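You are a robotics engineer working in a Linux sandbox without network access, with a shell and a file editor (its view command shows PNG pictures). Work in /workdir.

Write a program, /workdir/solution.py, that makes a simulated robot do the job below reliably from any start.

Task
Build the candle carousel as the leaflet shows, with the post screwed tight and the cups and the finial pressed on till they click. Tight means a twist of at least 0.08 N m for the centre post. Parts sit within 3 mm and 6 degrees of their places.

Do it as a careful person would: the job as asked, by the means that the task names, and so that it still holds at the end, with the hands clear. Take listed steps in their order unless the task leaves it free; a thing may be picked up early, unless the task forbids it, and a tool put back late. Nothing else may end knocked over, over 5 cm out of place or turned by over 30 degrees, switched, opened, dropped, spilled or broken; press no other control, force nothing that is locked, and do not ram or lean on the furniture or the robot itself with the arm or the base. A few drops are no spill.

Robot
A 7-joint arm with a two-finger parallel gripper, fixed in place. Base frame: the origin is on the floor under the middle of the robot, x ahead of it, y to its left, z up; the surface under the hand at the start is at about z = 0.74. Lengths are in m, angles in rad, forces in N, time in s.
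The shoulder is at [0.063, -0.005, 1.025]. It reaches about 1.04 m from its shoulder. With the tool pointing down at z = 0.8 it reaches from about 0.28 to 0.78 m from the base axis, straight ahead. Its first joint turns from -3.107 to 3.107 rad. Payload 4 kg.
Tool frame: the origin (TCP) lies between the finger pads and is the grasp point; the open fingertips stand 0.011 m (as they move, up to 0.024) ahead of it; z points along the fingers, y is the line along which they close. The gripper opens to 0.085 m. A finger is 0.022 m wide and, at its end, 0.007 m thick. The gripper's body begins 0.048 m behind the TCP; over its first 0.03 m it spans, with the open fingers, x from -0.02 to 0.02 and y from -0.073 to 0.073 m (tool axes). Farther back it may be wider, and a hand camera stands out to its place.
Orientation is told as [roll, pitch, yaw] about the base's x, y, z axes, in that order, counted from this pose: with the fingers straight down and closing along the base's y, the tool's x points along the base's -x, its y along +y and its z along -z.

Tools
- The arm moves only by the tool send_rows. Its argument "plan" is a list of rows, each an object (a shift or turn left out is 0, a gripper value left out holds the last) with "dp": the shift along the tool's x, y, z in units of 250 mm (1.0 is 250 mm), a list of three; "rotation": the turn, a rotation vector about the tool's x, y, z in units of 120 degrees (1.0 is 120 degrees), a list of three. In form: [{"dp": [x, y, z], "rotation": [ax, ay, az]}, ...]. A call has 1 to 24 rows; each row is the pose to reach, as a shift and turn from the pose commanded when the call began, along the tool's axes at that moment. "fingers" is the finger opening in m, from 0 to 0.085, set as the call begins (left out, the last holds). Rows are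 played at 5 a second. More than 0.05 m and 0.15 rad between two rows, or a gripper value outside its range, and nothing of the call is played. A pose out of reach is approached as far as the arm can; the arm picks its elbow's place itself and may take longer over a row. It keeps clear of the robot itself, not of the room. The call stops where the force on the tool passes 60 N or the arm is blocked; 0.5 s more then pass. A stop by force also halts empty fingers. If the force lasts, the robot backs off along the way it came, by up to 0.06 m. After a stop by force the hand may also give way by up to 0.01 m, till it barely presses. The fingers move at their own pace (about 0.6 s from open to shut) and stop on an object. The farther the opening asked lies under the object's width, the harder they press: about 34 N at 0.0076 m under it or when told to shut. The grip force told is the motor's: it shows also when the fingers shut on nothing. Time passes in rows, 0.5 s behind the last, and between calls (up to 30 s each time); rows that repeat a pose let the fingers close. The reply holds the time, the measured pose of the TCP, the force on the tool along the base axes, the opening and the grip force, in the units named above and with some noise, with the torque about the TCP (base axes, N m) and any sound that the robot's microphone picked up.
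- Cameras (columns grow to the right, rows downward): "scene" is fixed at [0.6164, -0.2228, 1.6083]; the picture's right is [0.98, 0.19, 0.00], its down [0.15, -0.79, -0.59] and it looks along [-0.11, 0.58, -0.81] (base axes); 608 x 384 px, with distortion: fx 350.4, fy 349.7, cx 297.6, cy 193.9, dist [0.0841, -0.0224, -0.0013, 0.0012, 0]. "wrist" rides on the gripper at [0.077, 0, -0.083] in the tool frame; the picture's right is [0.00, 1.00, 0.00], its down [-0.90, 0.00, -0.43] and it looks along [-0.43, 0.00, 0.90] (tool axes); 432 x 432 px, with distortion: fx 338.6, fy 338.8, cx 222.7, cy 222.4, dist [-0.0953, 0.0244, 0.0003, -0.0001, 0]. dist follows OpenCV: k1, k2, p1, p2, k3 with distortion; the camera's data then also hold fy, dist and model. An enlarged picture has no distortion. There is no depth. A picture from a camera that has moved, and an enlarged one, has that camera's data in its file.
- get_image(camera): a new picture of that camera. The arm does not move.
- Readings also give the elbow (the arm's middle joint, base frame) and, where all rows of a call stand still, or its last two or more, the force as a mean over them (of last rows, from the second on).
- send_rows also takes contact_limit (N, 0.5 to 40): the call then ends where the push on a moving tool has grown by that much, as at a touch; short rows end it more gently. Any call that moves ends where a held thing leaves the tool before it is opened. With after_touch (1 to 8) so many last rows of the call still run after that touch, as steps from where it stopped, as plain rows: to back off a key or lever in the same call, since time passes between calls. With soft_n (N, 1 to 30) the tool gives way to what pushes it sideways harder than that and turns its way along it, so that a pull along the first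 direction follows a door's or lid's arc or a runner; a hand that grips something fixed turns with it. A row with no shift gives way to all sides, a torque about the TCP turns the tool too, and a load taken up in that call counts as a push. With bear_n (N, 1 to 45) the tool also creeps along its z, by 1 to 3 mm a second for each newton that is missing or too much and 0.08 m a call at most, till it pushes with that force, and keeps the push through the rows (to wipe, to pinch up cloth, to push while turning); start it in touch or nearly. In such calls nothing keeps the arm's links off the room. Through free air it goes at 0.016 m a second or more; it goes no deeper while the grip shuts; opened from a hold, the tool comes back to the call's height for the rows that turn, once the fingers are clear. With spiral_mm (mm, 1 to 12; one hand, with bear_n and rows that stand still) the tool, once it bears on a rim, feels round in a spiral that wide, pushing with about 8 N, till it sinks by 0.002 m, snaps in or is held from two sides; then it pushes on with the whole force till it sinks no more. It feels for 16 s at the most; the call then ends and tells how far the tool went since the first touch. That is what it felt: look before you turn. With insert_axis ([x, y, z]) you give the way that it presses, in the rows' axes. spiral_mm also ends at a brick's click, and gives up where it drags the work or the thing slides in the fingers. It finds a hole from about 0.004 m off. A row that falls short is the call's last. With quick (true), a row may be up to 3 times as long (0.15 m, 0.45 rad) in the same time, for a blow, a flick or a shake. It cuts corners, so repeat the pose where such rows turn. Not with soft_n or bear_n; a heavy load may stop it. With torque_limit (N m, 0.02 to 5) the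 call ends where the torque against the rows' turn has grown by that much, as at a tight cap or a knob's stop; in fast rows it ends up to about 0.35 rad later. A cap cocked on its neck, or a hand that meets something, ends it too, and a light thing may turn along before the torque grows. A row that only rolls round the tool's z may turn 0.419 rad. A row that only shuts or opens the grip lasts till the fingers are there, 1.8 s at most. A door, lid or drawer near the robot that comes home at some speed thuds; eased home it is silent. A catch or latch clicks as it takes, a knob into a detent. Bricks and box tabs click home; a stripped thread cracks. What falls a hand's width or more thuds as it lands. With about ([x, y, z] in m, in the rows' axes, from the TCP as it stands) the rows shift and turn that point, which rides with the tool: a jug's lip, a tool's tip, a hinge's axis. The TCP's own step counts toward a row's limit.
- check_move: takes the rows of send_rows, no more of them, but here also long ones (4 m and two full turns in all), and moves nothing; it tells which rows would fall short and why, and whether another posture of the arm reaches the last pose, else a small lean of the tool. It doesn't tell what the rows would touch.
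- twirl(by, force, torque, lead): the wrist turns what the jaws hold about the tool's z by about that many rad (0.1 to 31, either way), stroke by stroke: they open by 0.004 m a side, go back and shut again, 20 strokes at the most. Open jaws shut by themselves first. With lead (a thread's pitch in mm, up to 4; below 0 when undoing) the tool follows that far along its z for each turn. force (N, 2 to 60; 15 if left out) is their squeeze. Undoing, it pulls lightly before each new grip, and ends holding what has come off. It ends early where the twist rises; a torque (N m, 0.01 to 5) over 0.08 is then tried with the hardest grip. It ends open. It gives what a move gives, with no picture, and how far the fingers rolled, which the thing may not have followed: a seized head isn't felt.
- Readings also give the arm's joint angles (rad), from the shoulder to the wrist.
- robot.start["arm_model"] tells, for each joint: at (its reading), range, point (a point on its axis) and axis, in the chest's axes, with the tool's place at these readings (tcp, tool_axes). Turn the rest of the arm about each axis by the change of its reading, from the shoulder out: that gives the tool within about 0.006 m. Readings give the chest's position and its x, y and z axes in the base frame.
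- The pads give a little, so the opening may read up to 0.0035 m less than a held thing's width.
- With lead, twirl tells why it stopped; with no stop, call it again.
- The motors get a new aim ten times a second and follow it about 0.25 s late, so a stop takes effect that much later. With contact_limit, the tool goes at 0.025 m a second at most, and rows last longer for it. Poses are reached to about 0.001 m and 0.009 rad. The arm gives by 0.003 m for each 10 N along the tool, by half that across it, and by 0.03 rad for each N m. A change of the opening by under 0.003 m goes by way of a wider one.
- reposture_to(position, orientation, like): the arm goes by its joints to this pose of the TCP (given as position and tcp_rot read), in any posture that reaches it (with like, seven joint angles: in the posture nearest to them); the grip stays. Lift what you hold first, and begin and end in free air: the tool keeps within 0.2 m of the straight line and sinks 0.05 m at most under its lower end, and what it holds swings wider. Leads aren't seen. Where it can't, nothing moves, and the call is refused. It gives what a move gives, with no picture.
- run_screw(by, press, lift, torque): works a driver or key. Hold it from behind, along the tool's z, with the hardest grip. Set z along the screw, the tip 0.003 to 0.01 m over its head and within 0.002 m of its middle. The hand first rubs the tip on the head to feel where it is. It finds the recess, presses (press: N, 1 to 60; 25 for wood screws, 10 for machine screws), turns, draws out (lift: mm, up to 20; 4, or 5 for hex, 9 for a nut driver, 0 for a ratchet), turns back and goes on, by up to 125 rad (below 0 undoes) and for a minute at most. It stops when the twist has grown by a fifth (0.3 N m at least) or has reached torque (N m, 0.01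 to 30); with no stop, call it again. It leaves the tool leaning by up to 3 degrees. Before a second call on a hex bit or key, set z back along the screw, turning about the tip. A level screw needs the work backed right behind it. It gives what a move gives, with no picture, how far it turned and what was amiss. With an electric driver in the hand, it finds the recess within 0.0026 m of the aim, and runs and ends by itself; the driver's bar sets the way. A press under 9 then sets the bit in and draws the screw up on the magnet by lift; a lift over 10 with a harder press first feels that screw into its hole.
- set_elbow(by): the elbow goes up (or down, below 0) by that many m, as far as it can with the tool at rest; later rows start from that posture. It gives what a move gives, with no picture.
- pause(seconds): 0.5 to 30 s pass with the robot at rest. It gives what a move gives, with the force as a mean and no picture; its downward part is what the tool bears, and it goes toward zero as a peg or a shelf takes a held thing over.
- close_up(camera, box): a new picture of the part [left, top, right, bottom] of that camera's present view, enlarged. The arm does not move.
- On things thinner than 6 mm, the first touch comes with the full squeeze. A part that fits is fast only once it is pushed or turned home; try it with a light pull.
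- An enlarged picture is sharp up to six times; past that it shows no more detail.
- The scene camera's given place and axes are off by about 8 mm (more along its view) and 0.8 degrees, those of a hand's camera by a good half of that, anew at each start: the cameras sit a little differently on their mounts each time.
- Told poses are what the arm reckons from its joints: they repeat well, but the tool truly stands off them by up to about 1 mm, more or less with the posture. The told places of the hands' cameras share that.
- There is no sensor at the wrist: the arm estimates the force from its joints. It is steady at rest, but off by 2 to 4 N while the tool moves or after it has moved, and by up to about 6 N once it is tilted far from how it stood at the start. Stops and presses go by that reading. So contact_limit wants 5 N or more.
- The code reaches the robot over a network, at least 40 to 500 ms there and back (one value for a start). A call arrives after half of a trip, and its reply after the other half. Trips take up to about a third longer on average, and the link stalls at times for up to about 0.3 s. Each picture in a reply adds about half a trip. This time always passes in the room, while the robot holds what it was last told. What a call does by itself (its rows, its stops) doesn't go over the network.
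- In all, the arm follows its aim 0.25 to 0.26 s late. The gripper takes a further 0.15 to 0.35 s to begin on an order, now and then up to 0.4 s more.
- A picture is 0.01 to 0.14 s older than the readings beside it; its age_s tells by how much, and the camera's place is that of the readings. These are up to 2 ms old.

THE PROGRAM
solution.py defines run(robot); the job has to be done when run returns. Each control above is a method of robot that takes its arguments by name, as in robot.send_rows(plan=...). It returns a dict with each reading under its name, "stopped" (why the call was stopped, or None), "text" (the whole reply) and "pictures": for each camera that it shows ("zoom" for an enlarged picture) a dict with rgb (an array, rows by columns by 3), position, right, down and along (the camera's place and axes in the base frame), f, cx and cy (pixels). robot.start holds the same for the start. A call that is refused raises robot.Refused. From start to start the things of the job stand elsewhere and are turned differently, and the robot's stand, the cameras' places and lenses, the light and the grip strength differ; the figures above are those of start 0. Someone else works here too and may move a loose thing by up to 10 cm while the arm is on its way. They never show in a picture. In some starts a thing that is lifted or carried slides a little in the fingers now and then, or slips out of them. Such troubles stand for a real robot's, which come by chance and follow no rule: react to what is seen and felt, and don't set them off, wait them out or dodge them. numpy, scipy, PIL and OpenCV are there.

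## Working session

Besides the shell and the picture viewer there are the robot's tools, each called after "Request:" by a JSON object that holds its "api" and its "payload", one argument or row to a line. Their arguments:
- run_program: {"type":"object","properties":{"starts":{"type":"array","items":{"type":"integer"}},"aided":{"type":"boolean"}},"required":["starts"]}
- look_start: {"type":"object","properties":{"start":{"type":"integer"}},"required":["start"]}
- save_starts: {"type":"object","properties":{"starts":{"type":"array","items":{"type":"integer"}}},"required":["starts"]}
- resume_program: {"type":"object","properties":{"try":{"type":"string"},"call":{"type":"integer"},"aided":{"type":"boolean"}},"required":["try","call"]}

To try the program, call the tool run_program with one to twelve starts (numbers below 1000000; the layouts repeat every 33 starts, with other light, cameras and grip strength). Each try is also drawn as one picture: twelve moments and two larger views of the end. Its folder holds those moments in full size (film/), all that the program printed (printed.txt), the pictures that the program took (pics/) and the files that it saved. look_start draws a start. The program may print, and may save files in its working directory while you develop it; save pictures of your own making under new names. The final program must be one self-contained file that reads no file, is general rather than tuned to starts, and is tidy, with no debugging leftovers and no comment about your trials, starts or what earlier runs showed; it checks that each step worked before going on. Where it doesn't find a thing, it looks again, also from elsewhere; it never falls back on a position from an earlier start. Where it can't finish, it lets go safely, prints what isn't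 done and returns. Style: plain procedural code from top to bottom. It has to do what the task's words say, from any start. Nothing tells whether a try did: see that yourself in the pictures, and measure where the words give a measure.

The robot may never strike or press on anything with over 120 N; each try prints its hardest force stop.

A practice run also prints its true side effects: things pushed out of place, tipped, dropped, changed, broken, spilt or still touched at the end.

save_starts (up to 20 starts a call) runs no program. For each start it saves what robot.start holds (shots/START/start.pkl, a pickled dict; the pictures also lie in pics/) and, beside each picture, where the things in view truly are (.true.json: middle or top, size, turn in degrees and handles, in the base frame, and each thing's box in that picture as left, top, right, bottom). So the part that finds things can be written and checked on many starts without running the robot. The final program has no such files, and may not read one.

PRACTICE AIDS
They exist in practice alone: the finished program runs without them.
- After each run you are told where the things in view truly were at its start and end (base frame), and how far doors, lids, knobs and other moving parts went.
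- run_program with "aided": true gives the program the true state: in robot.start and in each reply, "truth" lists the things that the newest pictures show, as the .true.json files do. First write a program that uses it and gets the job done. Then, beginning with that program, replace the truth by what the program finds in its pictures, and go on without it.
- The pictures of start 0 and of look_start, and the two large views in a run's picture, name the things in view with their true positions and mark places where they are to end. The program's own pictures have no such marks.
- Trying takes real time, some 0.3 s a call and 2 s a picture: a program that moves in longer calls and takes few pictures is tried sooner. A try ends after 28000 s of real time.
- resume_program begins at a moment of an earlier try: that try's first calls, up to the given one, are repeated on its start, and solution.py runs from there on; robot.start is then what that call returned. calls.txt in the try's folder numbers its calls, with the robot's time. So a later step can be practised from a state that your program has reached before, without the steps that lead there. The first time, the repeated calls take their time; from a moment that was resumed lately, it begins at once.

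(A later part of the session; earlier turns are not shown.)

View /workdir/tmp/a.png

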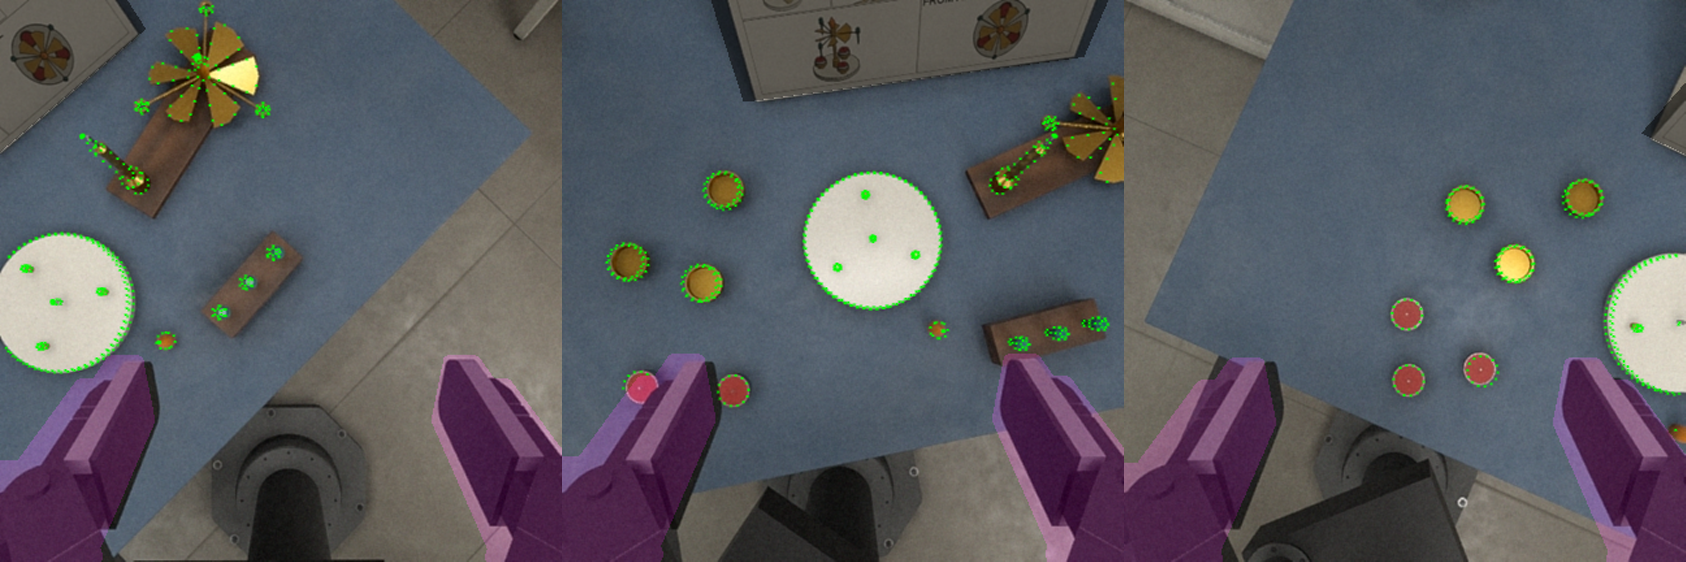

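```bash
cd /workdir; ls; ls dev dev/src runs; cat dev/src/1_head.py
```

```text
dev
pics
runs
shots
solution.py
start0
tmp
dev:
cal.py
cal2.py
cal3.py
cal4.py
cal5.py
cal6.py
col.py
e1.py
e2.py
e3.py
e4.py
e5.py
e6.py
handpic.py
lib0.py
mont.py
off.py
p.sh
pk.py
show.py
src
t1.py
tab.py
vis0.py

dev/src:
1_head.py
2_vision.py

runs:
001_start0
003_start3
004_start3
005_start3
006_start3
007_start3
008_start3
"""Build the candle carousel: post, three cups, three tealights, fan, finial, three drops.

The hand camera surveys the table and is calibrated on the carousel's foot. Each part is found by
its colour, measured by fitting its outline, measured again in the hand, put in its place under a
force limit, and looked at once more when the fingers are clear.
"""
import cv2
import numpy as np
from scipy.ndimage import gaussian_filter1d
from scipy.optimize import least_squares
from scipy.spatial.transform import Rotation

TABLE = 0.74
UP = np.array([0.0, 0.0, 1.0])
THIRD = 2 * np.pi / 3

SHOULDER = np.array([0.06, 0.0, 1.025])
UPPER_ARM, FOREARM, HAND_LENGTH = 0.4208, 0.3143, 0.3095
FINGERS_DOWN = np.diag([-1.0, 1.0, -1.0])
LENS = np.array([0.077, 0.0, -0.083])
LENS_AXES = np.array([[0.0, -0.9026, -0.4305], [1.0, 0.0, 0.0], [0.0, -0.4305, 0.9026]])

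# Turned shapes as (radius, height) in mm, from the bottom round to the top.
PROFILES = {
    'foot': [(86, 0), (86, 13), (84, 15), (0, 15)],
    'stud': [(3, 15), (3, 25.2), (2, 28), (0, 28)],
    'peg': [(3.95, 15), (3.95, 23), (3, 24), (0, 24)],
    'post': [(0, 0), (12.6, 0), (12.6, 26), (6, 32), (6, 114), (2, 118), (2, 138), (1.2, 140), (0, 140)],
    'cup': [(0, 0), (13, 0), (13, 13.5), (22.47, 13.5), (22.47, 24), (20.27, 24)],
    'tealight': [(0, 0), (19, 0), (19, 18), (0, 18)],
    'wax': [(18.37, 17.8), (0, 17.8)],
    'fan': [(8, 9), (8, 36), (3, 36), (3, 43), (2, 44), (0, 44)],
    'ring': [(4.4, 6), (8, 6), (8, 10), (4.4, 10), (4.4, 6)],
    'finial': [(0, 0), (9, 0), (10, 10), (9.6, 16.8), (6.4, 26.2), (0.8, 36), (0, 36)],
    'drop': [(0, 0), (0.7, 0), (3, 9), (3.5, 16), (3.5, 44), (7.17, 48), (7.17, 59), (4, 63), (0, 63)],
    'head': [(3.5, 28), (3.5, 44), (7.17, 48), (7.17, 59), (4, 63), (0, 63)],
}
BLADE = np.array([(10, 2.7, 9), (62.1, 19.4, 15.9), (68.1, -0.2, 8), (62, -19.8, 0.2), (10, -2.8, 7)]) / 1000
PEG_CIRCLE, RING_CIRCLE = 0.056, 0.086

# count: pieces in the kit; width: across the grip; gape: finger opening round the part;
# tips: height of the fingertips on the part; stock: its height over the table as it is supplied;
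# seat: its height when built in; travel: its way from first touch down to the seat.
PARTS = {
    'foot': dict(count=1, colour='white', radius=0.086, height=0.028, stock=0.0),
    'fan': dict(count=1, colour='brass', radius=0.094, height=0.044, stock=0.0205,
                width=0.016, gape=0.034, tips=0.016, seat=0.1355, travel=0.0205),
    'post': dict(count=1, colour='brass', radius=0.013, height=0.140, stock=0.012,
                 width=0.012, gape=0.034, tips=0.081, seat=0.016, travel=0.012),
    'cup': dict(count=3, colour='brass', radius=0.0225, height=0.024, stock=0.0,
                width=0.045, gape=0.060, tips=0.009, seat=0.016, travel=0.008),
    'tealight': dict(count=3, colour='red', radius=0.019, height=0.018, stock=0.0,
                     width=0.038, gape=0.053, tips=0.009, seat=0.032, travel=0.008),
    'drop': dict(count=3, colour='teal', radius=0.007, height=0.063, stock=0.006,
                 width=0.0144, gape=0.030, tips=0.048, seat=0.1005, travel=0.045),
    'finial': dict(count=1, colour='orange', radius=0.010, height=0.036, stock=0.0,
                   width=0.0196, gape=0.036, tips=0.004, seat=0.1715, travel=0.008),
}

# All that is known at the moment: readings, the commanded pose, the camera's error, the things.
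world = {}


# ---------------------------------------------------------------- geometry

def turn(vector):
    return Rotation.from_rotvec(vector).as_matrix()


def turn_vector(matrix):
    return Rotation.from_matrix(matrix).as_rotvec()


def unit(vector):
    return vector / (np.linalg.norm(vector, axis=-1, keepdims=True) + 1e-15)


def wrap(angle, period=2 * np.pi):
    return (angle + period / 2) % period - period / 2


def level(angle):
    return np.array([np.cos(angle), np.sin(angle), 0.0])


def bearing(p):
    return np.arctan2(p[1] - SHOULDER[1], p[0] - SHOULDER[0])


def apart(p, q):
    return np.hypot(p[0] - q[0], p[1] - q[1])


def yaw_of(R):
    return np.arctan2(R[1, 0] - R[0, 1], R[0, 0] + R[1, 1])


def slant_of(R):
    return np.arccos(np.clip(R[2, 2], -1, 1))


def shortest_turn(a, b):
    """The least rotation that takes direction a to direction b."""
    axis = np.cross(a, b)
    return turn(unit(axis) * np.arctan2(np.linalg.norm(axis), a @ b))


def hand_axes(heading, tilt):
    """Tool axes with the camera's side toward heading, and the fingers tilted toward that side."""
    return turn(UP * (heading + np.pi)) @ FINGERS_DOWN @ turn([0, tilt, 0])


def heading_of(R):
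    return np.arctan2(R[1, 1], R[0, 1]) + np.pi / 2


def new_thing(kind, p, R=np.eye(3)):
    return dict(kind=kind, p=np.array(p, float), R=np.array(R))


def middle_of(thing):
    return thing['p'] + thing['R'][:, 2] * PARTS[thing['kind']]['height'] / 2


def size_of(kind):
    """Radius of a ball round the part's middle that holds it."""
    return np.hypot(PARTS[kind]['radius'], PARTS[kind]['height'] / 2)


def solids(shape):
    """The turned solids of a shape, as (profile, offset)."""
    names = [(shape, np.zeros(3))]
    if shape == 'foot':
        names += [('stud', np.zeros(3))] + [('peg', PEG_CIRCLE * level(k * THIRD)) for k in range(3)]
    if shape == 'fan':
        names += [('ring', RING_CIRCLE * level(k * THIRD)) for k in range(3)]
    return [(np.array(PROFILES[name]) / 1000, offset) for name, offset in names]


def plates(shape):
    return [BLADE @ turn(UP * (k + 0.5) * THIRD / 2).T for k in range(6)] if shape == 'fan' else []


def circle(radius, height, count):
    angles = np.arange(count) * 2 * np.pi / count
    return np.c_[radius * np.cos(angles), radius * np.sin(angles), np.full(count, height)]


def line(a, b, step):
    count = max(1, int(np.linalg.norm(b - a) / step))
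    return a + (b - a) * (np.arange(count)[:, None] + 0.5) / count


def skin(kind):
    """Points on a part's surface, in its own frame."""
    if kind not in world['skins']:
        points = [line(a, b, 0.01) for plate in plates(kind) for a, b in zip(plate, plate[1:])] + plates(kind)
        for profile, offset in solids(kind):
            for a, b in zip(profile, profile[1:]):
                for radius, height in np.linspace(a, b, 1 + int(np.linalg.norm(b - a) / 0.012), endpoint=False):
                    points.append(circle(radius, height, 4 + int(radius * 500)) + offset)
        world['skins'][kind] = np.vstack(points)
    return world['skins'][kind]


def surface(thing):
    return skin(thing['kind']) @ thing['R'].T + thing['p']


def fingertip(opening):
    """How far the fingertips stand ahead of the TCP."""
    return 0.011 + 0.93 * (np.sqrt(0.05715 ** 2 - (opening / 2 - 0.005) ** 2) - 0.043)


def hand_boxes(opening):
    """The half of the hand on the tool's +y side, as boxes (low corner, high corner)."""
    half, tip = opening / 2, fingertip(opening)
    return np.array([
        [(-0.011, half, tip - 0.038), (0.011, half + 0.0075, tip)],
        [(-0.008, half, tip - 0.038), (0.008, half + 0.014, tip - 0.006)],
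        [(-0.014, half, tip - 0.056), (0.014, half + 0.033, tip - 0.038)],
        [(-0.019, half / 2, -0.085), (0.019, 0.063 + half / 4, tip - 0.056)],
        [(-0.014, -0.042, -0.105), (0.014, 0.042, -0.048)],
        [(-0.054, -0.017, -0.122), (-0.030, 0.017, -0.084)],
        [(0.066, -0.014, -0.118), (0.100, 0.014, -0.082)],
        [(0.030, -0.006, -0.128), (0.070, 0.006, -0.104)],
        [(0.030, -0.047, -0.166), (0.079, 0.047, -0.140)]])
```

```bash
cd /workdir; cat dev/src/2_vision.py
```

```text
# ---------------------------------------------------------------- pictures

def corrected(view):
    """Sets a hand camera view's true place from its told place and the calibration."""
    p, R = view['told']
    view['p'], view['R'] = p + R @ world['lens error'][:3], R @ turn(world['lens error'][3:])
    return view


def make_view(picture):
    u, _, vt = np.linalg.svd(np.column_stack([picture['right'], picture['down'], picture['along']]))
    p, R = np.array(picture['position']), u @ vt
    rgb = picture['rgb'].astype(np.float32)
    return dict(told=(p, R), p=p, R=R, f=picture['f'], centre=np.array([picture['cx'], picture['cy']]),
                rgb=rgb, colours=colours(rgb))


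def colours(rgb):
    """A mask for each material, by the ratios of red and blue to green."""
    smooth = cv2.GaussianBlur(rgb, (0, 0), 0.7) + 4
    red, blue = np.log(smooth[..., 0] / smooth[..., 1]), np.log(smooth[..., 2] / smooth[..., 1])
    table = (blue - red > 0.16) & (blue > 0.05) & (red > -0.4)
    table_light = np.median(smooth[..., 1][table]) if table.sum() > 500 else 80
    grey = (np.abs(red - 0.03) < 0.11) & (blue > -0.22) & (blue < 0.08) & ~table
    return dict(table=table,
                white=grey & (smooth[..., 1] > 1.35 * table_light),
                brass=(blue < -0.36) & (red < -0.75 * blue),
                orange=(blue < -0.3) & (red > 0.3) & (red > 0.1 - 0.26 * blue) & (red < 0.1 - blue),
                red=(red > 0.42) & (blue > -0.4 * red),
                teal=(red < -0.3) & (blue < -0.33 * red),
                wood=(red > 0.13) & (blue < -0.06) & (blue > -1.6 * red))


def project(view, points):
    local = (points - view['p']) @ view['R']
    return view['centre'] + view['f'] * local[..., :2] / np.maximum(local[..., 2:], 0.005)


def back_project(view, pixel, z):
    ray = view['R'] @ np.r_[(pixel - view['centre']) / view['f'], 1]
    return view['p'] + ray * (z - view['p'][2]) / min(ray[2], -0.05)


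def pixel_size(view, point):
    return max((point - view['p']) @ view['R'][:, 2], 0.03) / view['f']


def paint(view, bodies):
    """Mask of convex bodies, each given by its corners."""
    mask = np.zeros(view['rgb'].shape[:2], np.uint8)
    for corners in bodies:
        pixels = np.clip(project(view, corners), -3000, 3000)
        cv2.fillConvexPoly(mask, cv2.convexHull(np.round(pixels * 16).astype(np.int32)), 1, shift=4)
    return mask


def grow(mask, pixels):
    size = 2 * int(pixels) + 1
    return cv2.dilate(mask.astype(np.uint8), cv2.getStructuringElement(cv2.MORPH_ELLIPSE, (size, size))) > 0


def box_corners(box):
    return np.array([[x, y, z] for x in box[:, 0] for y in box[:, 1] for z in box[:, 2]])


def hand_view(picture, p, R, opening):
    view = corrected(make_view(picture))
    fingers = [box_corners(box) * (1, side, 1) @ R.T + p for box in hand_boxes(opening)[:3] for side in (1, -1)]
    view.update(tool=(p, R), opening=opening, fingers=grow(paint(view, fingers), view['f'] / 80))
    return view


def look(point=None, radius=0.0):
    """A hand camera picture of the ball round a point, or of the camera's whole view."""
    box = [0, 0, 432, 432]
    p, R = world['p'], world['R']
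    if point is not None:
        lens = world['robot'].start['pictures']['wrist']
        aim = corrected(dict(told=(p + R @ LENS, R @ LENS_AXES), f=lens['f'],
                             centre=np.array([lens['cx'], lens['cy']])))
        half = np.clip(radius / pixel_size(aim, point), 36, 216)
        u, v = np.clip(project(aim, point), half, 432 - half)
        box = [int(u - half), int(v - half), int(u + half), int(v + half)]
    picture = world['robot'].close_up(camera='wrist', box=box)['pictures']['zoom']
    return hand_view(picture, p, R, world['reading']['width'])


def lookup(mask, pixels, outside=False):
    u, v = np.round(np.clip(pixels, -1, 5000)).astype(int).T
    inside = (u >= 0) & (v >= 0) & (u < mask.shape[1]) & (v < mask.shape[0])
    return np.where(inside, mask[v * inside, u * inside], outside).T


# ---------------------------------------------------------------- fitting outlines

def visible_shape(thing):
    """What shows of a thing: a tealight's tin mirrors the table, and the block hides a drop's stem."""
    if thing['kind'] == 'tealight':
        return 'wax'
    if thing['kind'] == 'drop' and thing['p'][2] < TABLE + 0.015 and slant_of(thing['R']) < 0.3:
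        return 'head'
    return thing['kind']


def turned_edges(profile, eye, step):
    """Points and tangents on the creases and the contour of a turned solid that face the eye."""
    sides = np.diff(profile, axis=0)
    normals = unit(sides[:, ::-1] * (1, -1))
    distance, toward = np.hypot(eye[0], eye[1]), np.arctan2(eye[1], eye[0])
    edges = []
    for i, (radius, height) in enumerate(profile):
        if radius > 0:
            points = circle(radius, height, int(np.clip(2 * np.pi * radius / step, 6, 140)))
            outward = unit(points * (1, 1, 0))
            sight = np.c_[((eye - points) * outward).sum(1), eye[2] - points[:, 2]]
            faces = normals[max(i - 1, 0):i + 1]
            facing = (sight @ faces.T > 0).sum(1)
            keep = facing >= 1 if faces[0] @ faces[-1] < 0.85 else facing == 1
            edges.append(np.c_[points, np.cross(UP, outward)][keep])
    for (radius, height), (widening, rise) in zip(profile, sides):
        offset = radius + widening / rise * (eye[2] - height) if rise > 0 else np.inf
        if abs(offset) < distance:
            for side in (1, -1):
                outward = level(toward + side * np.arccos(offset / distance))
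                start, along = radius * outward + height * UP, widening * outward + rise * UP
                points = line(start, start + along, step * np.linalg.norm(eye - start) / distance)
                edges.append(np.c_[points, np.tile(unit(along), (len(points), 1))])
    return np.vstack(edges)


def hidden_by(shape, points, eye):
    """Which points the shape hides from the eye, all in the shape's frame."""
    rays = unit(eye - points)
    hidden = np.zeros(len(points), bool)
    steps = np.r_[np.geomspace(0.0004, 0.02, 20), np.arange(0.023, 0.2, 0.004)]
    for profile, offset in solids(shape):
        along = (points - offset)[:, None] + rays[:, None] * steps[:, None]
        radius, height = np.hypot(along[..., 0], along[..., 1]), along[..., 2]
        inside = np.zeros(radius.shape, bool)
        for (r0, h0), (r1, h1) in zip(profile, profile[1:]):
            if h0 != h1:
                wall = r0 + (r1 - r0) * (height - h0) / (h1 - h0) - 1e-5 * np.sign(h1 - h0)
                inside ^= ((h0 > height) != (h1 > height)) & (radius < wall)
        hidden |= inside.any(1)
    for plate in plates(shape):
        normal = unit(np.cross(plate[1] - plate[0], plate[3] - plate[0]))
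        reach = (plate[0] - points) @ normal / (rays @ normal + 1e-12)
        hit = points + rays * reach[:, None]
        sides = [np.cross(b - a, hit - a) @ normal > 0 for a, b in zip(plate, np.roll(plate, -1, 0))]
        hidden |= (reach > 0.003) & np.all(sides, 0)
    return hidden


def hidden_by_hand(view, points):
    p, R = view['tool']
    local, eye = (points - p) @ R, (view['p'] - p) @ R
    hidden = np.zeros(len(points), bool)
    for box in hand_boxes(view['opening'])[:4] + [(-0.001, 0.0003, -0.001), (0.001, 0.001, 0.001)]:
        for side in (1, -1):
            cuts = (box[:, None] * (1, side, 1) - local) / (eye - local + 1e-12)
            hidden |= np.maximum(cuts.min(0).max(1), 0) < np.minimum(cuts.max(0).min(1), 1)
    return hidden


def visible_edges(thing, view, others):
    """Edge points and tangents of a thing that the view should show, in the thing's frame."""
    shape, p, R = visible_shape(thing), thing['p'], thing['R']
    eye, step = (view['p'] - p) @ R, 5 * pixel_size(view, middle_of(thing))
    edges = [turned_edges(profile, eye - offset, step) + np.r_[offset, 0, 0, 0] for profile, offset in solids(shape)]
    for plate in plates(shape):
        for a, b in zip(plate, plate[1:]):
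            points = line(a, b, 2 * step)
            edges.append(np.c_[points, np.tile(unit(b - a), (len(points), 1))])
    edges = np.vstack(edges)
    points = edges[:, :3] @ R.T + p
    pixels = project(view, points)
    keep = ((pixels > 4) & (pixels < np.array(view['rgb'].shape[1::-1]) - 5)).all(1)
    keep &= ~hidden_by(shape, edges[:, :3], eye) & ~hidden_by_hand(view, points)
    for other in others:
        keep &= ~hidden_by(other['kind'], (points - other['p']) @ other['R'], (view['p'] - other['p']) @ other['R'])
    return edges[keep, :3], edges[keep, 3:]


def nearest_edges(image, pixels, normals, reach):
    """Distance along each normal to the likeliest edge in the image, and a weight for it."""
    steps = np.arange(-reach - 2, reach + 2.1, 0.5)
    cuts = 0
    for aside in (-1.5, -0.5, 0.5, 1.5):
        at = (pixels + aside * normals[:, ::-1] * (1, -1))[:, None] + steps[:, None] * normals[:, None]
        cuts = cuts + cv2.remap(image, at.astype(np.float32), None, cv2.INTER_LINEAR, borderMode=cv2.BORDER_REPLICATE)
    slope = np.linalg.norm(np.atleast_3d(gaussian_filter1d(cuts / 2, 1.4, axis=1, order=1)), axis=2)
    peak = (slope > np.roll(slope, 1, 1)) & (slope >= np.roll(slope, -1, 1)) & (np.abs(steps) <= reach)
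    merit = peak * slope / (slope + 8) * np.exp(-(steps / reach) ** 2)
    rows, best = np.arange(len(pixels)), np.clip(merit.argmax(1), 1, len(steps) - 2)
    before, top, after = slope[rows, best - 1], slope[rows, best], slope[rows, best + 1]
    found = (merit[rows, best] > 0) & (top > 2.5)
    distance = steps[best] + 0.25 * (before - after) / np.minimum(before - 2 * top + after, -1e-6)
    return distance * found, found * top / (top + 6)


def refine(thing, views, freedom, axes=np.eye(3), pivot=0.0, reach=0.003, others=()):
    """Fits a thing's outline to the edges in the views.

    freedom: how far it may be off along and about the given axes, at the pivot's height on its axis.
    The result has 'match', the share of its outline that lies on edges, and 'spread', its covariance.
    """
    fit = dict(thing, match=0.0, spread=np.eye(6))
    anchor = thing['p'] + thing['R'][:, 2] * pivot
    whiten = np.kron(np.eye(2), axes.T) / np.array(freedom)[:, None]
    for share in (1, 1, 0.7, 0.5, 0.3, 0.15, 0, 0):
        centre = fit['p'] + fit['R'][:, 2] * pivot
        rows = [whiten]
        wanted = [-whiten @ np.r_[centre - anchor, turn_vector(fit['R'] @ thing['R'].T)]]
        on_edge = []
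        for view in views:
            points, tangents = visible_edges(fit, view, others)
            if len(points) < 6:
                continue
            points, tangents = points @ fit['R'].T + fit['p'], tangents @ fit['R'].T
            pixels = project(view, points)
            normals = unit(project(view, points + 1e-5 * tangents) - pixels)[:, ::-1] * (-1, 1)
            span = np.clip(round(share * reach / pixel_size(view, middle_of(fit))), 2, 30)
            rgb = view['rgb']
            image = rgb[..., 0] - rgb[..., 1] if visible_shape(fit) == 'wax' else rgb
            distance, weight = nearest_edges(image, pixels, normals, span)
            on_edge.append((weight > 0.35) & (np.abs(distance) < 1.3))
            weight = weight / np.sqrt(1 + (distance / (0.4 * span)) ** 2)
            shift = np.column_stack([((project(view, points + 1e-5 * d) - pixels) * normals).sum(1) / 1e-5
                                     for d in np.eye(3)])
            rows.append(np.c_[shift, np.cross(points - centre, shift)] * weight[:, None])
            wanted.append(distance * weight)
        if not on_edge:
            return dict(fit, match=0.0)
        rows, wanted = np.vstack(rows), np.concatenate(wanted)
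        fit['spread'] = np.linalg.inv(rows.T @ rows)
        change = fit['spread'] @ rows.T @ wanted
        fit['R'] = turn(change[3:]) @ fit['R']
        fit['p'] = centre + change[:3] - fit['R'][:, 2] * pivot
        fit['match'] = np.concatenate(on_edge).mean()
    return fit


# ---------------------------------------------------------------- finding things

def silhouette(thing, view, shape=None):
    """Mask of a thing's coloured body; the post's steel needle is left out."""
    shape = shape or visible_shape(thing)
    bodies = plates(shape)
    for profile, offset in solids(shape):
        profile = profile[profile[:, 1] < 0.12]
        bodies += [np.vstack([circle(*a, 20), circle(*b, 20)]) + offset for a, b in zip(profile, profile[1:])]
    return paint(view, [body @ thing['R'].T + thing['p'] for body in bodies])


def best_overlap(thing, view, evidence, reach):
    """Slides a thing's silhouette over a colour mask: the best score and the shift in pixels."""
    size = pixel_size(view, middle_of(thing))
    rim = int(np.clip(0.006 / size, 2, 12))
    half = int(min(1.4 * size_of(thing['kind']) / size, 330)) + rim
    corner = np.round(project(view, middle_of(thing))) - half
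    patch = dict(view, centre=view['centre'] - corner, rgb=np.empty((2 * half + 1, 2 * half + 1, 0)))
    inside = silhouette(thing, patch) > 0
    border = grow(inside, rim) & ~inside
    kernel = inside / max(inside.sum(), 1) - 0.7 * border / max(border.sum(), 1)
    reach = int(reach) + 1
    move = np.c_[np.eye(2), reach - corner]
    window = cv2.warpAffine(evidence, move, (2 * (half + reach) + 1,) * 2, borderValue=0.4)
    _, score, _, at = cv2.minMaxLoc(cv2.matchTemplate(window, kernel.astype(np.float32), cv2.TM_CCORR))
    return score, np.array(at) - reach


def colour_evidence(kind, view, known):
    """1 where the view has the kind's colour, 0 where not, 0.4 where something else is in the way."""
    evidence = view['colours'][PARTS[kind]['colour']].astype(np.float32)
    evidence[view['fingers']] = np.maximum(evidence[view['fingers']], 0.4)
    if world['leaflet'] is not None:
        evidence[paint(view, [leaflet_face(2, 2)]) > 0] = 0
    for other in known:
        if other['kind'] != 'foot':
            covered = grow(silhouette(other, view, other['kind']), 0.002 / pixel_size(view, other['p']) + 1)
            alike = {PARTS[kind]['colour'], PARTS[other['kind']]['colour']} <= {'brass', 'orange'}
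            evidence[covered] = 0.4 if alike or other['kind'] == kind else np.maximum(evidence[covered], 0.4)
    return evidence


def slide_onto(thing, view, evidence, reach):
    """The thing, moved level to where its silhouette covers the evidence best."""
    for pixels in (reach, 5):
        score, shift = best_overlap(thing, view, evidence, pixels)
        middle = middle_of(thing)
        moved = back_project(view, project(view, middle) + shift, middle[2]) - middle
        thing = dict(thing, p=thing['p'] + moved, score=score)
        if score < 0.35:
            break
    return thing


def standing_poses(kind):
    """The ways a part may stand, as (height over the table, axes)."""
    yaws = np.arange(12) * THIRD / 12 if kind == 'fan' else [0]
    return [(PARTS[kind]['stock'], turn(UP * yaw)) for yaw in yaws]


def peg_yaw(foot, view):
    """The foot's turn, from where the circle of its pegs is not white."""
    pixels = project(view, foot['p'] + circle(PEG_CIRCLE, 0.02, 360))
    dark = 1.0 * lookup(~view['colours']['white'] & ~view['fingers'], pixels)
    marks = dark + lookup(view['colours']['brass'], pixels)
    return np.radians(gaussian_filter1d(marks.reshape(3, 120).sum(0), 3, mode='wrap').argmax())


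def find(kind, view, known=(), poses=None):
    """All the things of a kind that a view shows besides the known ones, the best first."""
    evidence = colour_evidence(kind, view, known)
    _, _, stats, centres = cv2.connectedComponentsWithStats(grow(evidence > 0.5, 2).astype(np.uint8))
    found = []
    for (_, _, wide, tall, area), centre in zip(stats[1:], centres[1:]):
        spot = back_project(view, centre, TABLE + 0.02)
        size = pixel_size(view, spot)
        if apart(spot, SHOULDER) > 1.05 or area * size ** 2 < 0.6 * PARTS[kind]['radius'] ** 2:
            continue
        guesses = []
        for height, R in poses or standing_poses(kind):
            to_middle = R[:, 2] * PARTS[kind]['height'] / 2
            p = back_project(view, centre, TABLE + height + to_middle[2]) - to_middle
            guesses.append(slide_onto(new_thing(kind, p, R), view, evidence, min(max(wide, tall) / 2 + 4, 100)))
        guesses = sorted((g for g in guesses if g['score'] > 0.42), key=lambda g: -g['score'])[:3]
        if kind == 'foot':
            guesses = [dict(g, R=turn(UP * peg_yaw(g, view))) for g in guesses]
        fits = [refine(g, [view], [0.01, 0.01, 0.0005, 0.005, 0.005, 0.2], reach=max(0.003, size_of(kind) / 15),
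                       others=known) for g in guesses]
        for fit in fits:
            fit['score'] = best_overlap(fit, view, evidence, 0)[0]
        fits = [fit for fit in fits if fit['score'] > 0.45 and fit['match'] > 0.45]
        found += sorted(fits, key=merit_of)[-1:]
    return sorted(found, key=merit_of, reverse=True)


def merit_of(fit):
    return fit['score'] + fit['match']


def leaflet_face(across, up):
    """A grid of points on the leaflet's sloping face."""
    foot, facing = world['leaflet']
    return np.array([foot + a * level(facing + np.pi / 2) + s * (0.134 * level(facing) + 0.265 * UP)
                     for a in np.linspace(-0.225, 0.225, across) for s in np.linspace(0, 1, up)])


def table_grid():
    x, y = np.meshgrid(np.arange(-0.4, 1.2, 0.01), np.arange(-1.1, 1.1, 0.01))
    return np.dstack([x, y, np.full_like(x, TABLE)])


def table_map(views, colour):
    """For each table cell: how many views show it, and how many show it in that colour."""
    grid = table_grid()
    seen = [lookup(~view['fingers'], project(view, grid)) for view in views]
    hits = [lookup(view['colours'][colour] & ~view['fingers'], project(view, grid)) for view in views]
    return np.sum(seen, 0), np.sum(hits, 0)


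def find_leaflet(views):
    """The middle of the leaflet's lower edge and the way it slopes: white, with table on three sides."""
    seen, white = table_map(views, 'white')
    white = (white / np.maximum(seen, 1)).astype(np.float32)
    table = (table_map(views, 'table')[1] > 0).astype(np.float32)
    offsets = np.dstack(np.meshgrid(*[np.arange(-30, 31) * 0.01] * 2))
    grid = table_grid()
    best, leaflet = 1.9, None
    for facing in np.radians(np.arange(-120, 120, 2)):
        back, aside = offsets @ level(facing)[:2], np.abs(offsets @ level(facing + np.pi / 2)[:2])
        zones = [(white, (back > 0) & (back < 0.04) & (aside < 0.21)),
                 (table, (back < 0) & (back > -0.03) & (aside < 0.21)),
                 (table, (back > 0) & (back < 0.04) & (aside > 0.22) & (aside < 0.27))]
        score = sum(cv2.filter2D(mask, -1, zone.astype(np.float32) / zone.sum()) for mask, zone in zones)
        if score.max() > best:
            best, leaflet = score.max(), (grid.reshape(-1, 3)[score.argmax()], facing)
    return leaflet


def find_all(views):
    """The loose things that the views show, and the foot if it is not yet known."""
    found = []
    for kind, part in PARTS.items():
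        wanted = part['count'] - sum(thing['kind'] == kind for thing in world['built'])
        fits = [fit for view in views for fit in find(kind, view, world['built'] + found)] if wanted else []
        kept = []
        for fit in sorted(fits, key=merit_of, reverse=True):
            if len(kept) < wanted and all(apart(fit['p'], other['p']) > 0.025 for other in kept):
                kept.append(fit)
        found += kept
    return found
```

```bash
cd /workdir; cat dev/lib0.py; cat dev/off.py; cat dev/t1.py; cat dev/p.sh; cat dev/cal.py; cat dev/mont.py; cat dev/pk.py
```

```text
import numpy as np, cv2, pickle, time
from scipy.spatial.transform import Rotation as Rot
R0=np.diag([-1.,1.,-1.])
S={}
def Rz(a): return Rot.from_rotvec([0,0,a]).as_matrix()
def Ry(a): return Rot.from_rotvec([0,a,0]).as_matrix()
def hand(head,tilt=0.):
    # head: azimuth of the tool's x (camera side); tilt>0: fingers point toward the camera side
    return Rz(head+np.pi)@R0@Ry(tilt)
def note(r,tag=None):
    S['r']=r; S['p']=np.array(r['position']); S['R']=Rot.from_euler('xyz',r['tcp_rot']).as_matrix()@R0
    if tag: print('##',tag,'|',' | '.join(l for l in r['text'].split('\n') if not l.startswith(('chest','elbow'))),'| stopped:',r['stopped'])
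    return r
def init(robot):
    S['robot']=robot; note(robot.start); S['cp']=S['p'].copy(); S['cR']=S['R'].copy(); S['n']=0
def rows_to(p,R,step=0.045,astep=0.14,p0=None,Ra=None):
    p0=S['cp'] if p0 is None else p0; Ra=S['cR'] if Ra is None else Ra
    rv=Rot.from_matrix(Ra.T@R).as_rotvec()
    n=int(max(1,np.ceil(np.linalg.norm(p-p0)/step),np.ceil(np.linalg.norm(rv)/astep)))
    return [(p0+(p-p0)*k/n,Ra@Rot.from_rotvec(rv*k/n).as_matrix()) for k in range(1,n+1)]
def play(poses,tag=None,**kw):
    for i in range(0,len(poses),24):
        ch=poses[i:i+24]
        plan=[{'dp':(S['cR'].T@(p-S['cp'])/0.25).tolist(),'rotation':(Rot.from_matrix(S['cR'].T@R).as_rotvec()/np.radians(120)).tolist()} for p,R in ch]
        r=note(S['robot'].send_rows(plan=plan,**kw),tag)
        S['cp'],S['cR']=ch[-1]
        e=S['p']-S['cp']; er=Rot.from_matrix(S['R']@S['cR'].T).as_rotvec()
        if tag: print('     err mm',(e*1e3).round(2),'rad',er.round(4))
        if r['stopped'] or 'bear_n' in kw or 'soft_n' in kw or np.linalg.norm(e)>0.01:
            S['cp'],S['cR']=S['p'].copy(),S['R'].copy(); break
    return r
def go(p,R=None,tag=None,step=0.045,hold=0,**kw):
    R=S['cR'] if R is None else R
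    ps=rows_to(np.array(p,float),R,step)
    return play(ps+[ps[-1]]*hold,tag,**kw)
def trim(p,R,n=2,tag=None):
    for i in range(n):
        go(S['cp']+np.array(p)-S['p'],R@S['R'].T@S['cR'],hold=1)
        if tag: print('  trim',tag,((S['p']-p)*1e3).round(2),Rot.from_matrix(S['R']@R.T).as_rotvec().round(4))
def grip(w,tag=None): return play([(S['cp'],S['cR'])],tag,fingers=w)
def azim(p): return np.arctan2(p[1],p[0]-0.06)
def swing(p,head,tilt=0.,tag=None,**kw):
    # turn the way that keeps joint 7 in range
    p=np.array(p,float); R=S['cR']; y=R[:,1]
    h0=np.arctan2(y[1],y[0])+np.pi/2
    t0=np.arctan2(R[2,0],-R[2,2])
    q7=S['r']['joint angles'][6]
    w=lambda a:(a+np.pi)%(2*np.pi)-np.pi
    rel0=q7+w(h0-azim(S['cp'])-q7); rel1=w(head-azim(p))
    dh=rel1-rel0+azim(p)-azim(S['cp'])
    n=int(max(1,np.ceil(np.linalg.norm(p-S['cp'])/0.045),np.ceil(np.hypot(dh,tilt-t0)/0.14)))
    return play([(S['cp']+(p-S['cp'])*k/n,hand(h0+dh*k/n,t0+(tilt-t0)*k/n)) for k in range(1,n+1)],tag,**kw)
def truth(name,r=None): return [np.array(t['centre']) for t in (r or S['robot'].start)['truth'] if name in t['name']]
def proj(c,P):
    d=np.array(P)-c['position']; x=d@c['right']/(d@c['along']); y=d@c['down']/(d@c['along'])
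    k=c.get('dist',np.zeros(5)); r2=x*x+y*y; s=1+k[0]*r2+k[1]*r2*r2
    return np.array([c['cx']+c['f']*x*s,c['cy']+c['f']*y*s]),d@c['along']
def wcam():
    c=dict(S['robot'].start['pictures']['wrist']) if 'wrist' in S['robot'].start['pictures'] else dict(f=338.6,cx=222.7,cy=222.4,dist=np.array([-0.0953,0.0244,0,0,0]))
    R=S['R']; c.update(position=S['p']+R@[0.077,0,-0.083],right=R@[0,1,0],down=R@[-0.903,0,-0.43],along=R@[-0.43,0,0.903]); return c
def keep(r,k,name):
    d=dict(r['pictures'][k]); d['tp']=S['p']; d['tR']=S['R']; d['truth']=r.get('truth'); d['width']=S['r']['width']
    pickle.dump(d,open(f"{S['n']:03d}_{name}.pkl",'wb')); S['n']+=1; return d
def zoom(P,rad,name='z'):
    c=wcam(); uv,z=proj(c,P); h=c['f']*rad/z
    box=[max(0,uv[0]-h),max(0,uv[1]-h),min(432,uv[0]+h),min(432,uv[1]+h)]
    try: return keep(S['robot'].close_up(camera='wrist',box=[int(b) for b in box]),'zoom',name)
    except S['robot'].Refused as e: print('refused',e,box)
def szoom(P,rad,name='s',c=None):
    c=c or S.get('sc') or S['robot'].start['pictures']['scene']; uv,z=proj(c,P); h=c['f']*rad/z
    box=[max(0,uv[0]-h),max(0,uv[1]-h),min(608,uv[0]+h),min(384,uv[1]+h)]
    return keep(S['robot'].close_up(camera='scene',box=[int(b) for b in box]),'zoom',name)
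def snap(name='w'): return keep(S['robot'].get_image(camera='wrist'),'wrist',name)
def view(P,head,tilt,dist,v=-0.25,tag=None):
    R=hand(head,tilt); d=np.array([-0.43,0,0.903])+v*np.array([-0.903,0,-0.43]); d/=np.linalg.norm(d)
    return swing(np.array(P)-R@(np.array([0.077,0,-0.083])+d*dist),head,tilt,tag)
import sys,glob,pickle,json,time; sys.path.insert(0,'dev')
from mont import mont
for f in sorted(glob.glob('dev/src/*.py')): exec(open(f).read())
np.set_printoptions(precision=4,suppress=True,linewidth=170)
world.update({'skins':{},'lens error':np.zeros(6),'leaflet':None,'built':[],'loose':[],'held':None})
def load(pat): return [pickle.load(open(f,'rb')) for f in sorted(glob.glob(pat))]
def V(p): return hand_view(p,p['tp'],p['tR'],p['width'])
def draw(view,things,others=()):
    im=view['rgb'][:,:,::-1].astype(np.uint8).copy()
    for t in things:
        X,_=visible_edges(t,view,others)
        for u in project(view,X@t['R'].T+t['p']): cv2.circle(im,tuple(np.round(u*16).astype(int)),6,(0,255,0),-1,cv2.LINE_AA,4)
    return im
def show(t): return f"{t['kind']} {t['p']} yaw {np.degrees(yaw_of(t['R'])):.1f} slant {np.degrees(slant_of(t['R'])):.1f} score {t.get('score',0):.2f} match {t.get('match',0):.2f}"
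from off import *
vs=[V(p) for p in load('runs/008*/*survey.pkl')]
t=time.time(); world['leaflet']=find_leaflet(vs); print(world['leaflet'],time.time()-t)
F=find_all(vs); print(time.time()-t)
for f in F: print(show(f))
ims=[draw(v,F) for v in vs]
for im,v in zip(ims,vs): im[v['fingers']]+=np.uint8([40,0,40]); im[paint(v,[leaflet_face(2,2)])>0]//=2
mont(ims,'tmp/a.png',3,1.3)
#!/bin/bash
d=${1:-$(ls -d runs/* | tail -1)}
sed -E 's/\| joint angles: [^|]*//; s/\| joints allow[^|]*//; s/\| stopped: None//; s/position: /p/; s/tcp_rot: /r/; s/ft_force: /F/; s/wrist_torque: /T/' $d/printed.txt
import sys,glob,pickle; sys.path.insert(0,'dev')
from vis0 import *; from mont import mont
from scipy.optimize import least_squares
np.set_printoptions(precision=3,suppress=True,linewidth=170)
def load(pat): return [pickle.load(open(f,'rb')) for f in sorted(glob.glob(pat))]
def shapefit(pics,mk,sh,pos,yaw,fix,fitfix,step,out,reaches=(25,15,8,4,3,2,2),fixz=True,perview=3,cols=3,scale=1.3):
    n=len(pics); x=np.r_[fix*1e3,np.array(pos)*1e3,yaw*1e3,sh,np.zeros(3*n)]; ns=len(sh); x0=x.copy()
    imgs=[p['rgb'].astype(np.float32) for p in pics]
    def un(x,i): return camera(pics[i],x[:6]/1e3),x[6:9]/1e3+x[10+ns+3*i:13+ns+3*i]/1e3,rot([0,0,x[9]/1e3]),[(np.array(p)/1e3,np.array(o)/1e3) for p,o in mk(x[10:10+ns])]
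    for it,reach in enumerate(reaches):
        D=[]
        for i in range(n):
            cam,p,R,m=un(x,i); os=sample(m,(cam['p']-p)@R,step); X,T=pts(m,os); uv,nn=normals(cam,X@R.T+p,T@R.T); off,w=measure(imgs[i],uv,nn,reach); D.append((os,uv+off[:,None]*nn,nn,w))
        pw=np.r_[np.ones(6)*(0.1 if fitfix else 1e3),0.01,0.01,1e3 if fixz else 0.01,0.001,np.ones(ns)*(0.5 if reach<=8 else 100),np.ones(3*n)*perview]
        def f(x):
            r=[]
            for i,(os,q,nn,w) in enumerate(D):
                cam,p,R,m=un(x,i); e=((project(cam,pts(m,os)[0]@R.T+p)-q)*nn).sum(1); s=reach/5; r.append(w*np.sign(e)*s*np.sqrt(np.log1p((e/s)**2)))
            return np.concatenate(r+[(x-x0)*pw])
        x=least_squares(f,x,max_nfev=8,x_scale='jac').x
    print('fix',x[:6],'pos',x[6:9],'yaw',np.degrees(x[9]/1e3),'\nshape',x[10:10+ns],'\nperview',x[10+ns:].reshape(-1,3).round(2).tolist())
    ims=[]
    for i in range(n):
        cam,p,R,m=un(x,i); im=cv2.resize(pics[i]['rgb'][:,:,::-1],None,fx=scale,fy=scale)
        for u in project(cam,pts(m,D[i][0])[0]@R.T+p): cv2.circle(im,tuple(np.round(((u+.5)*scale-.5)*16).astype(int)),8,(0,255,0),-1,cv2.LINE_AA,4)
        ims.append(im)
    mont(ims,out,cols); return x
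def foot(s):
    R,h,c,pr,pp,ph,pc,sr,sc,sd=s
    return [([(R,0),(R,h-c),(R-c,h)],(0,0,0)),([(sr,h),(sr,28-sd),(sr-sc,28)],(0,0,0))]+[([(pp,h),(pp,ph-pc),(pp-pc,ph)],(pr*np.cos(a),pr*np.sin(a),0)) for a in np.radians([90,210,330])]
if __name__=='__main__':
    pics=load('runs/004_start3/*foot.pkl')
    x=shapefit(pics,foot,[86,14,1.5,55,4,24,1,3,1,1],[0.518,0.283,0.74],np.radians(-47),np.zeros(6),True,0.002,'tmp/a.png',reaches=(25,25,15,10,8,8,4,3,2,2))
import sys, cv2, numpy as np
def mont(files,out,cols=2,scale=1.0,label=True):
    ims=[]
    for f in files:
        im=cv2.imread(f) if isinstance(f,str) else f
        if scale!=1: im=cv2.resize(im,None,fx=scale,fy=scale,interpolation=cv2.INTER_CUBIC if scale>1 else cv2.INTER_AREA)
        if label and isinstance(f,str): cv2.putText(im,f.split('/')[-1][:-4],(3,12),cv2.FONT_HERSHEY_SIMPLEX,0.4,(0,255,255),1)
        ims.append(im)
    h=max(i.shape[0] for i in ims); w=max(i.shape[1] for i in ims)
    rows=(len(ims)+cols-1)//cols
    M=np.zeros((rows*h,cols*w,3),np.uint8)
    for k,i in enumerate(ims):
        M[(k//cols)*h:(k//cols)*h+i.shape[0],(k%cols)*w:(k%cols)*w+i.shape[1]]=i
    cv2.imwrite(out,M)
if __name__=='__main__':
    mont(sys.argv[4:],sys.argv[1],int(sys.argv[2]),float(sys.argv[3]))
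import sys,pickle,cv2,glob; sys.path.insert(0,'dev')
from mont import mont
ims=[]
for f in sys.argv[4:]:
    im=pickle.load(open(f,'rb'))['rgb'][:,:,::-1].copy()
    if im.shape[1]>432: im=im[:,88:520].copy()
    cv2.putText(im,f.split('/')[-1][:-4],(3,16),0,0.6,(0,255,255),1); ims.append(im)
mont(ims,sys.argv[1],int(sys.argv[2]),float(sys.argv[3]))
```

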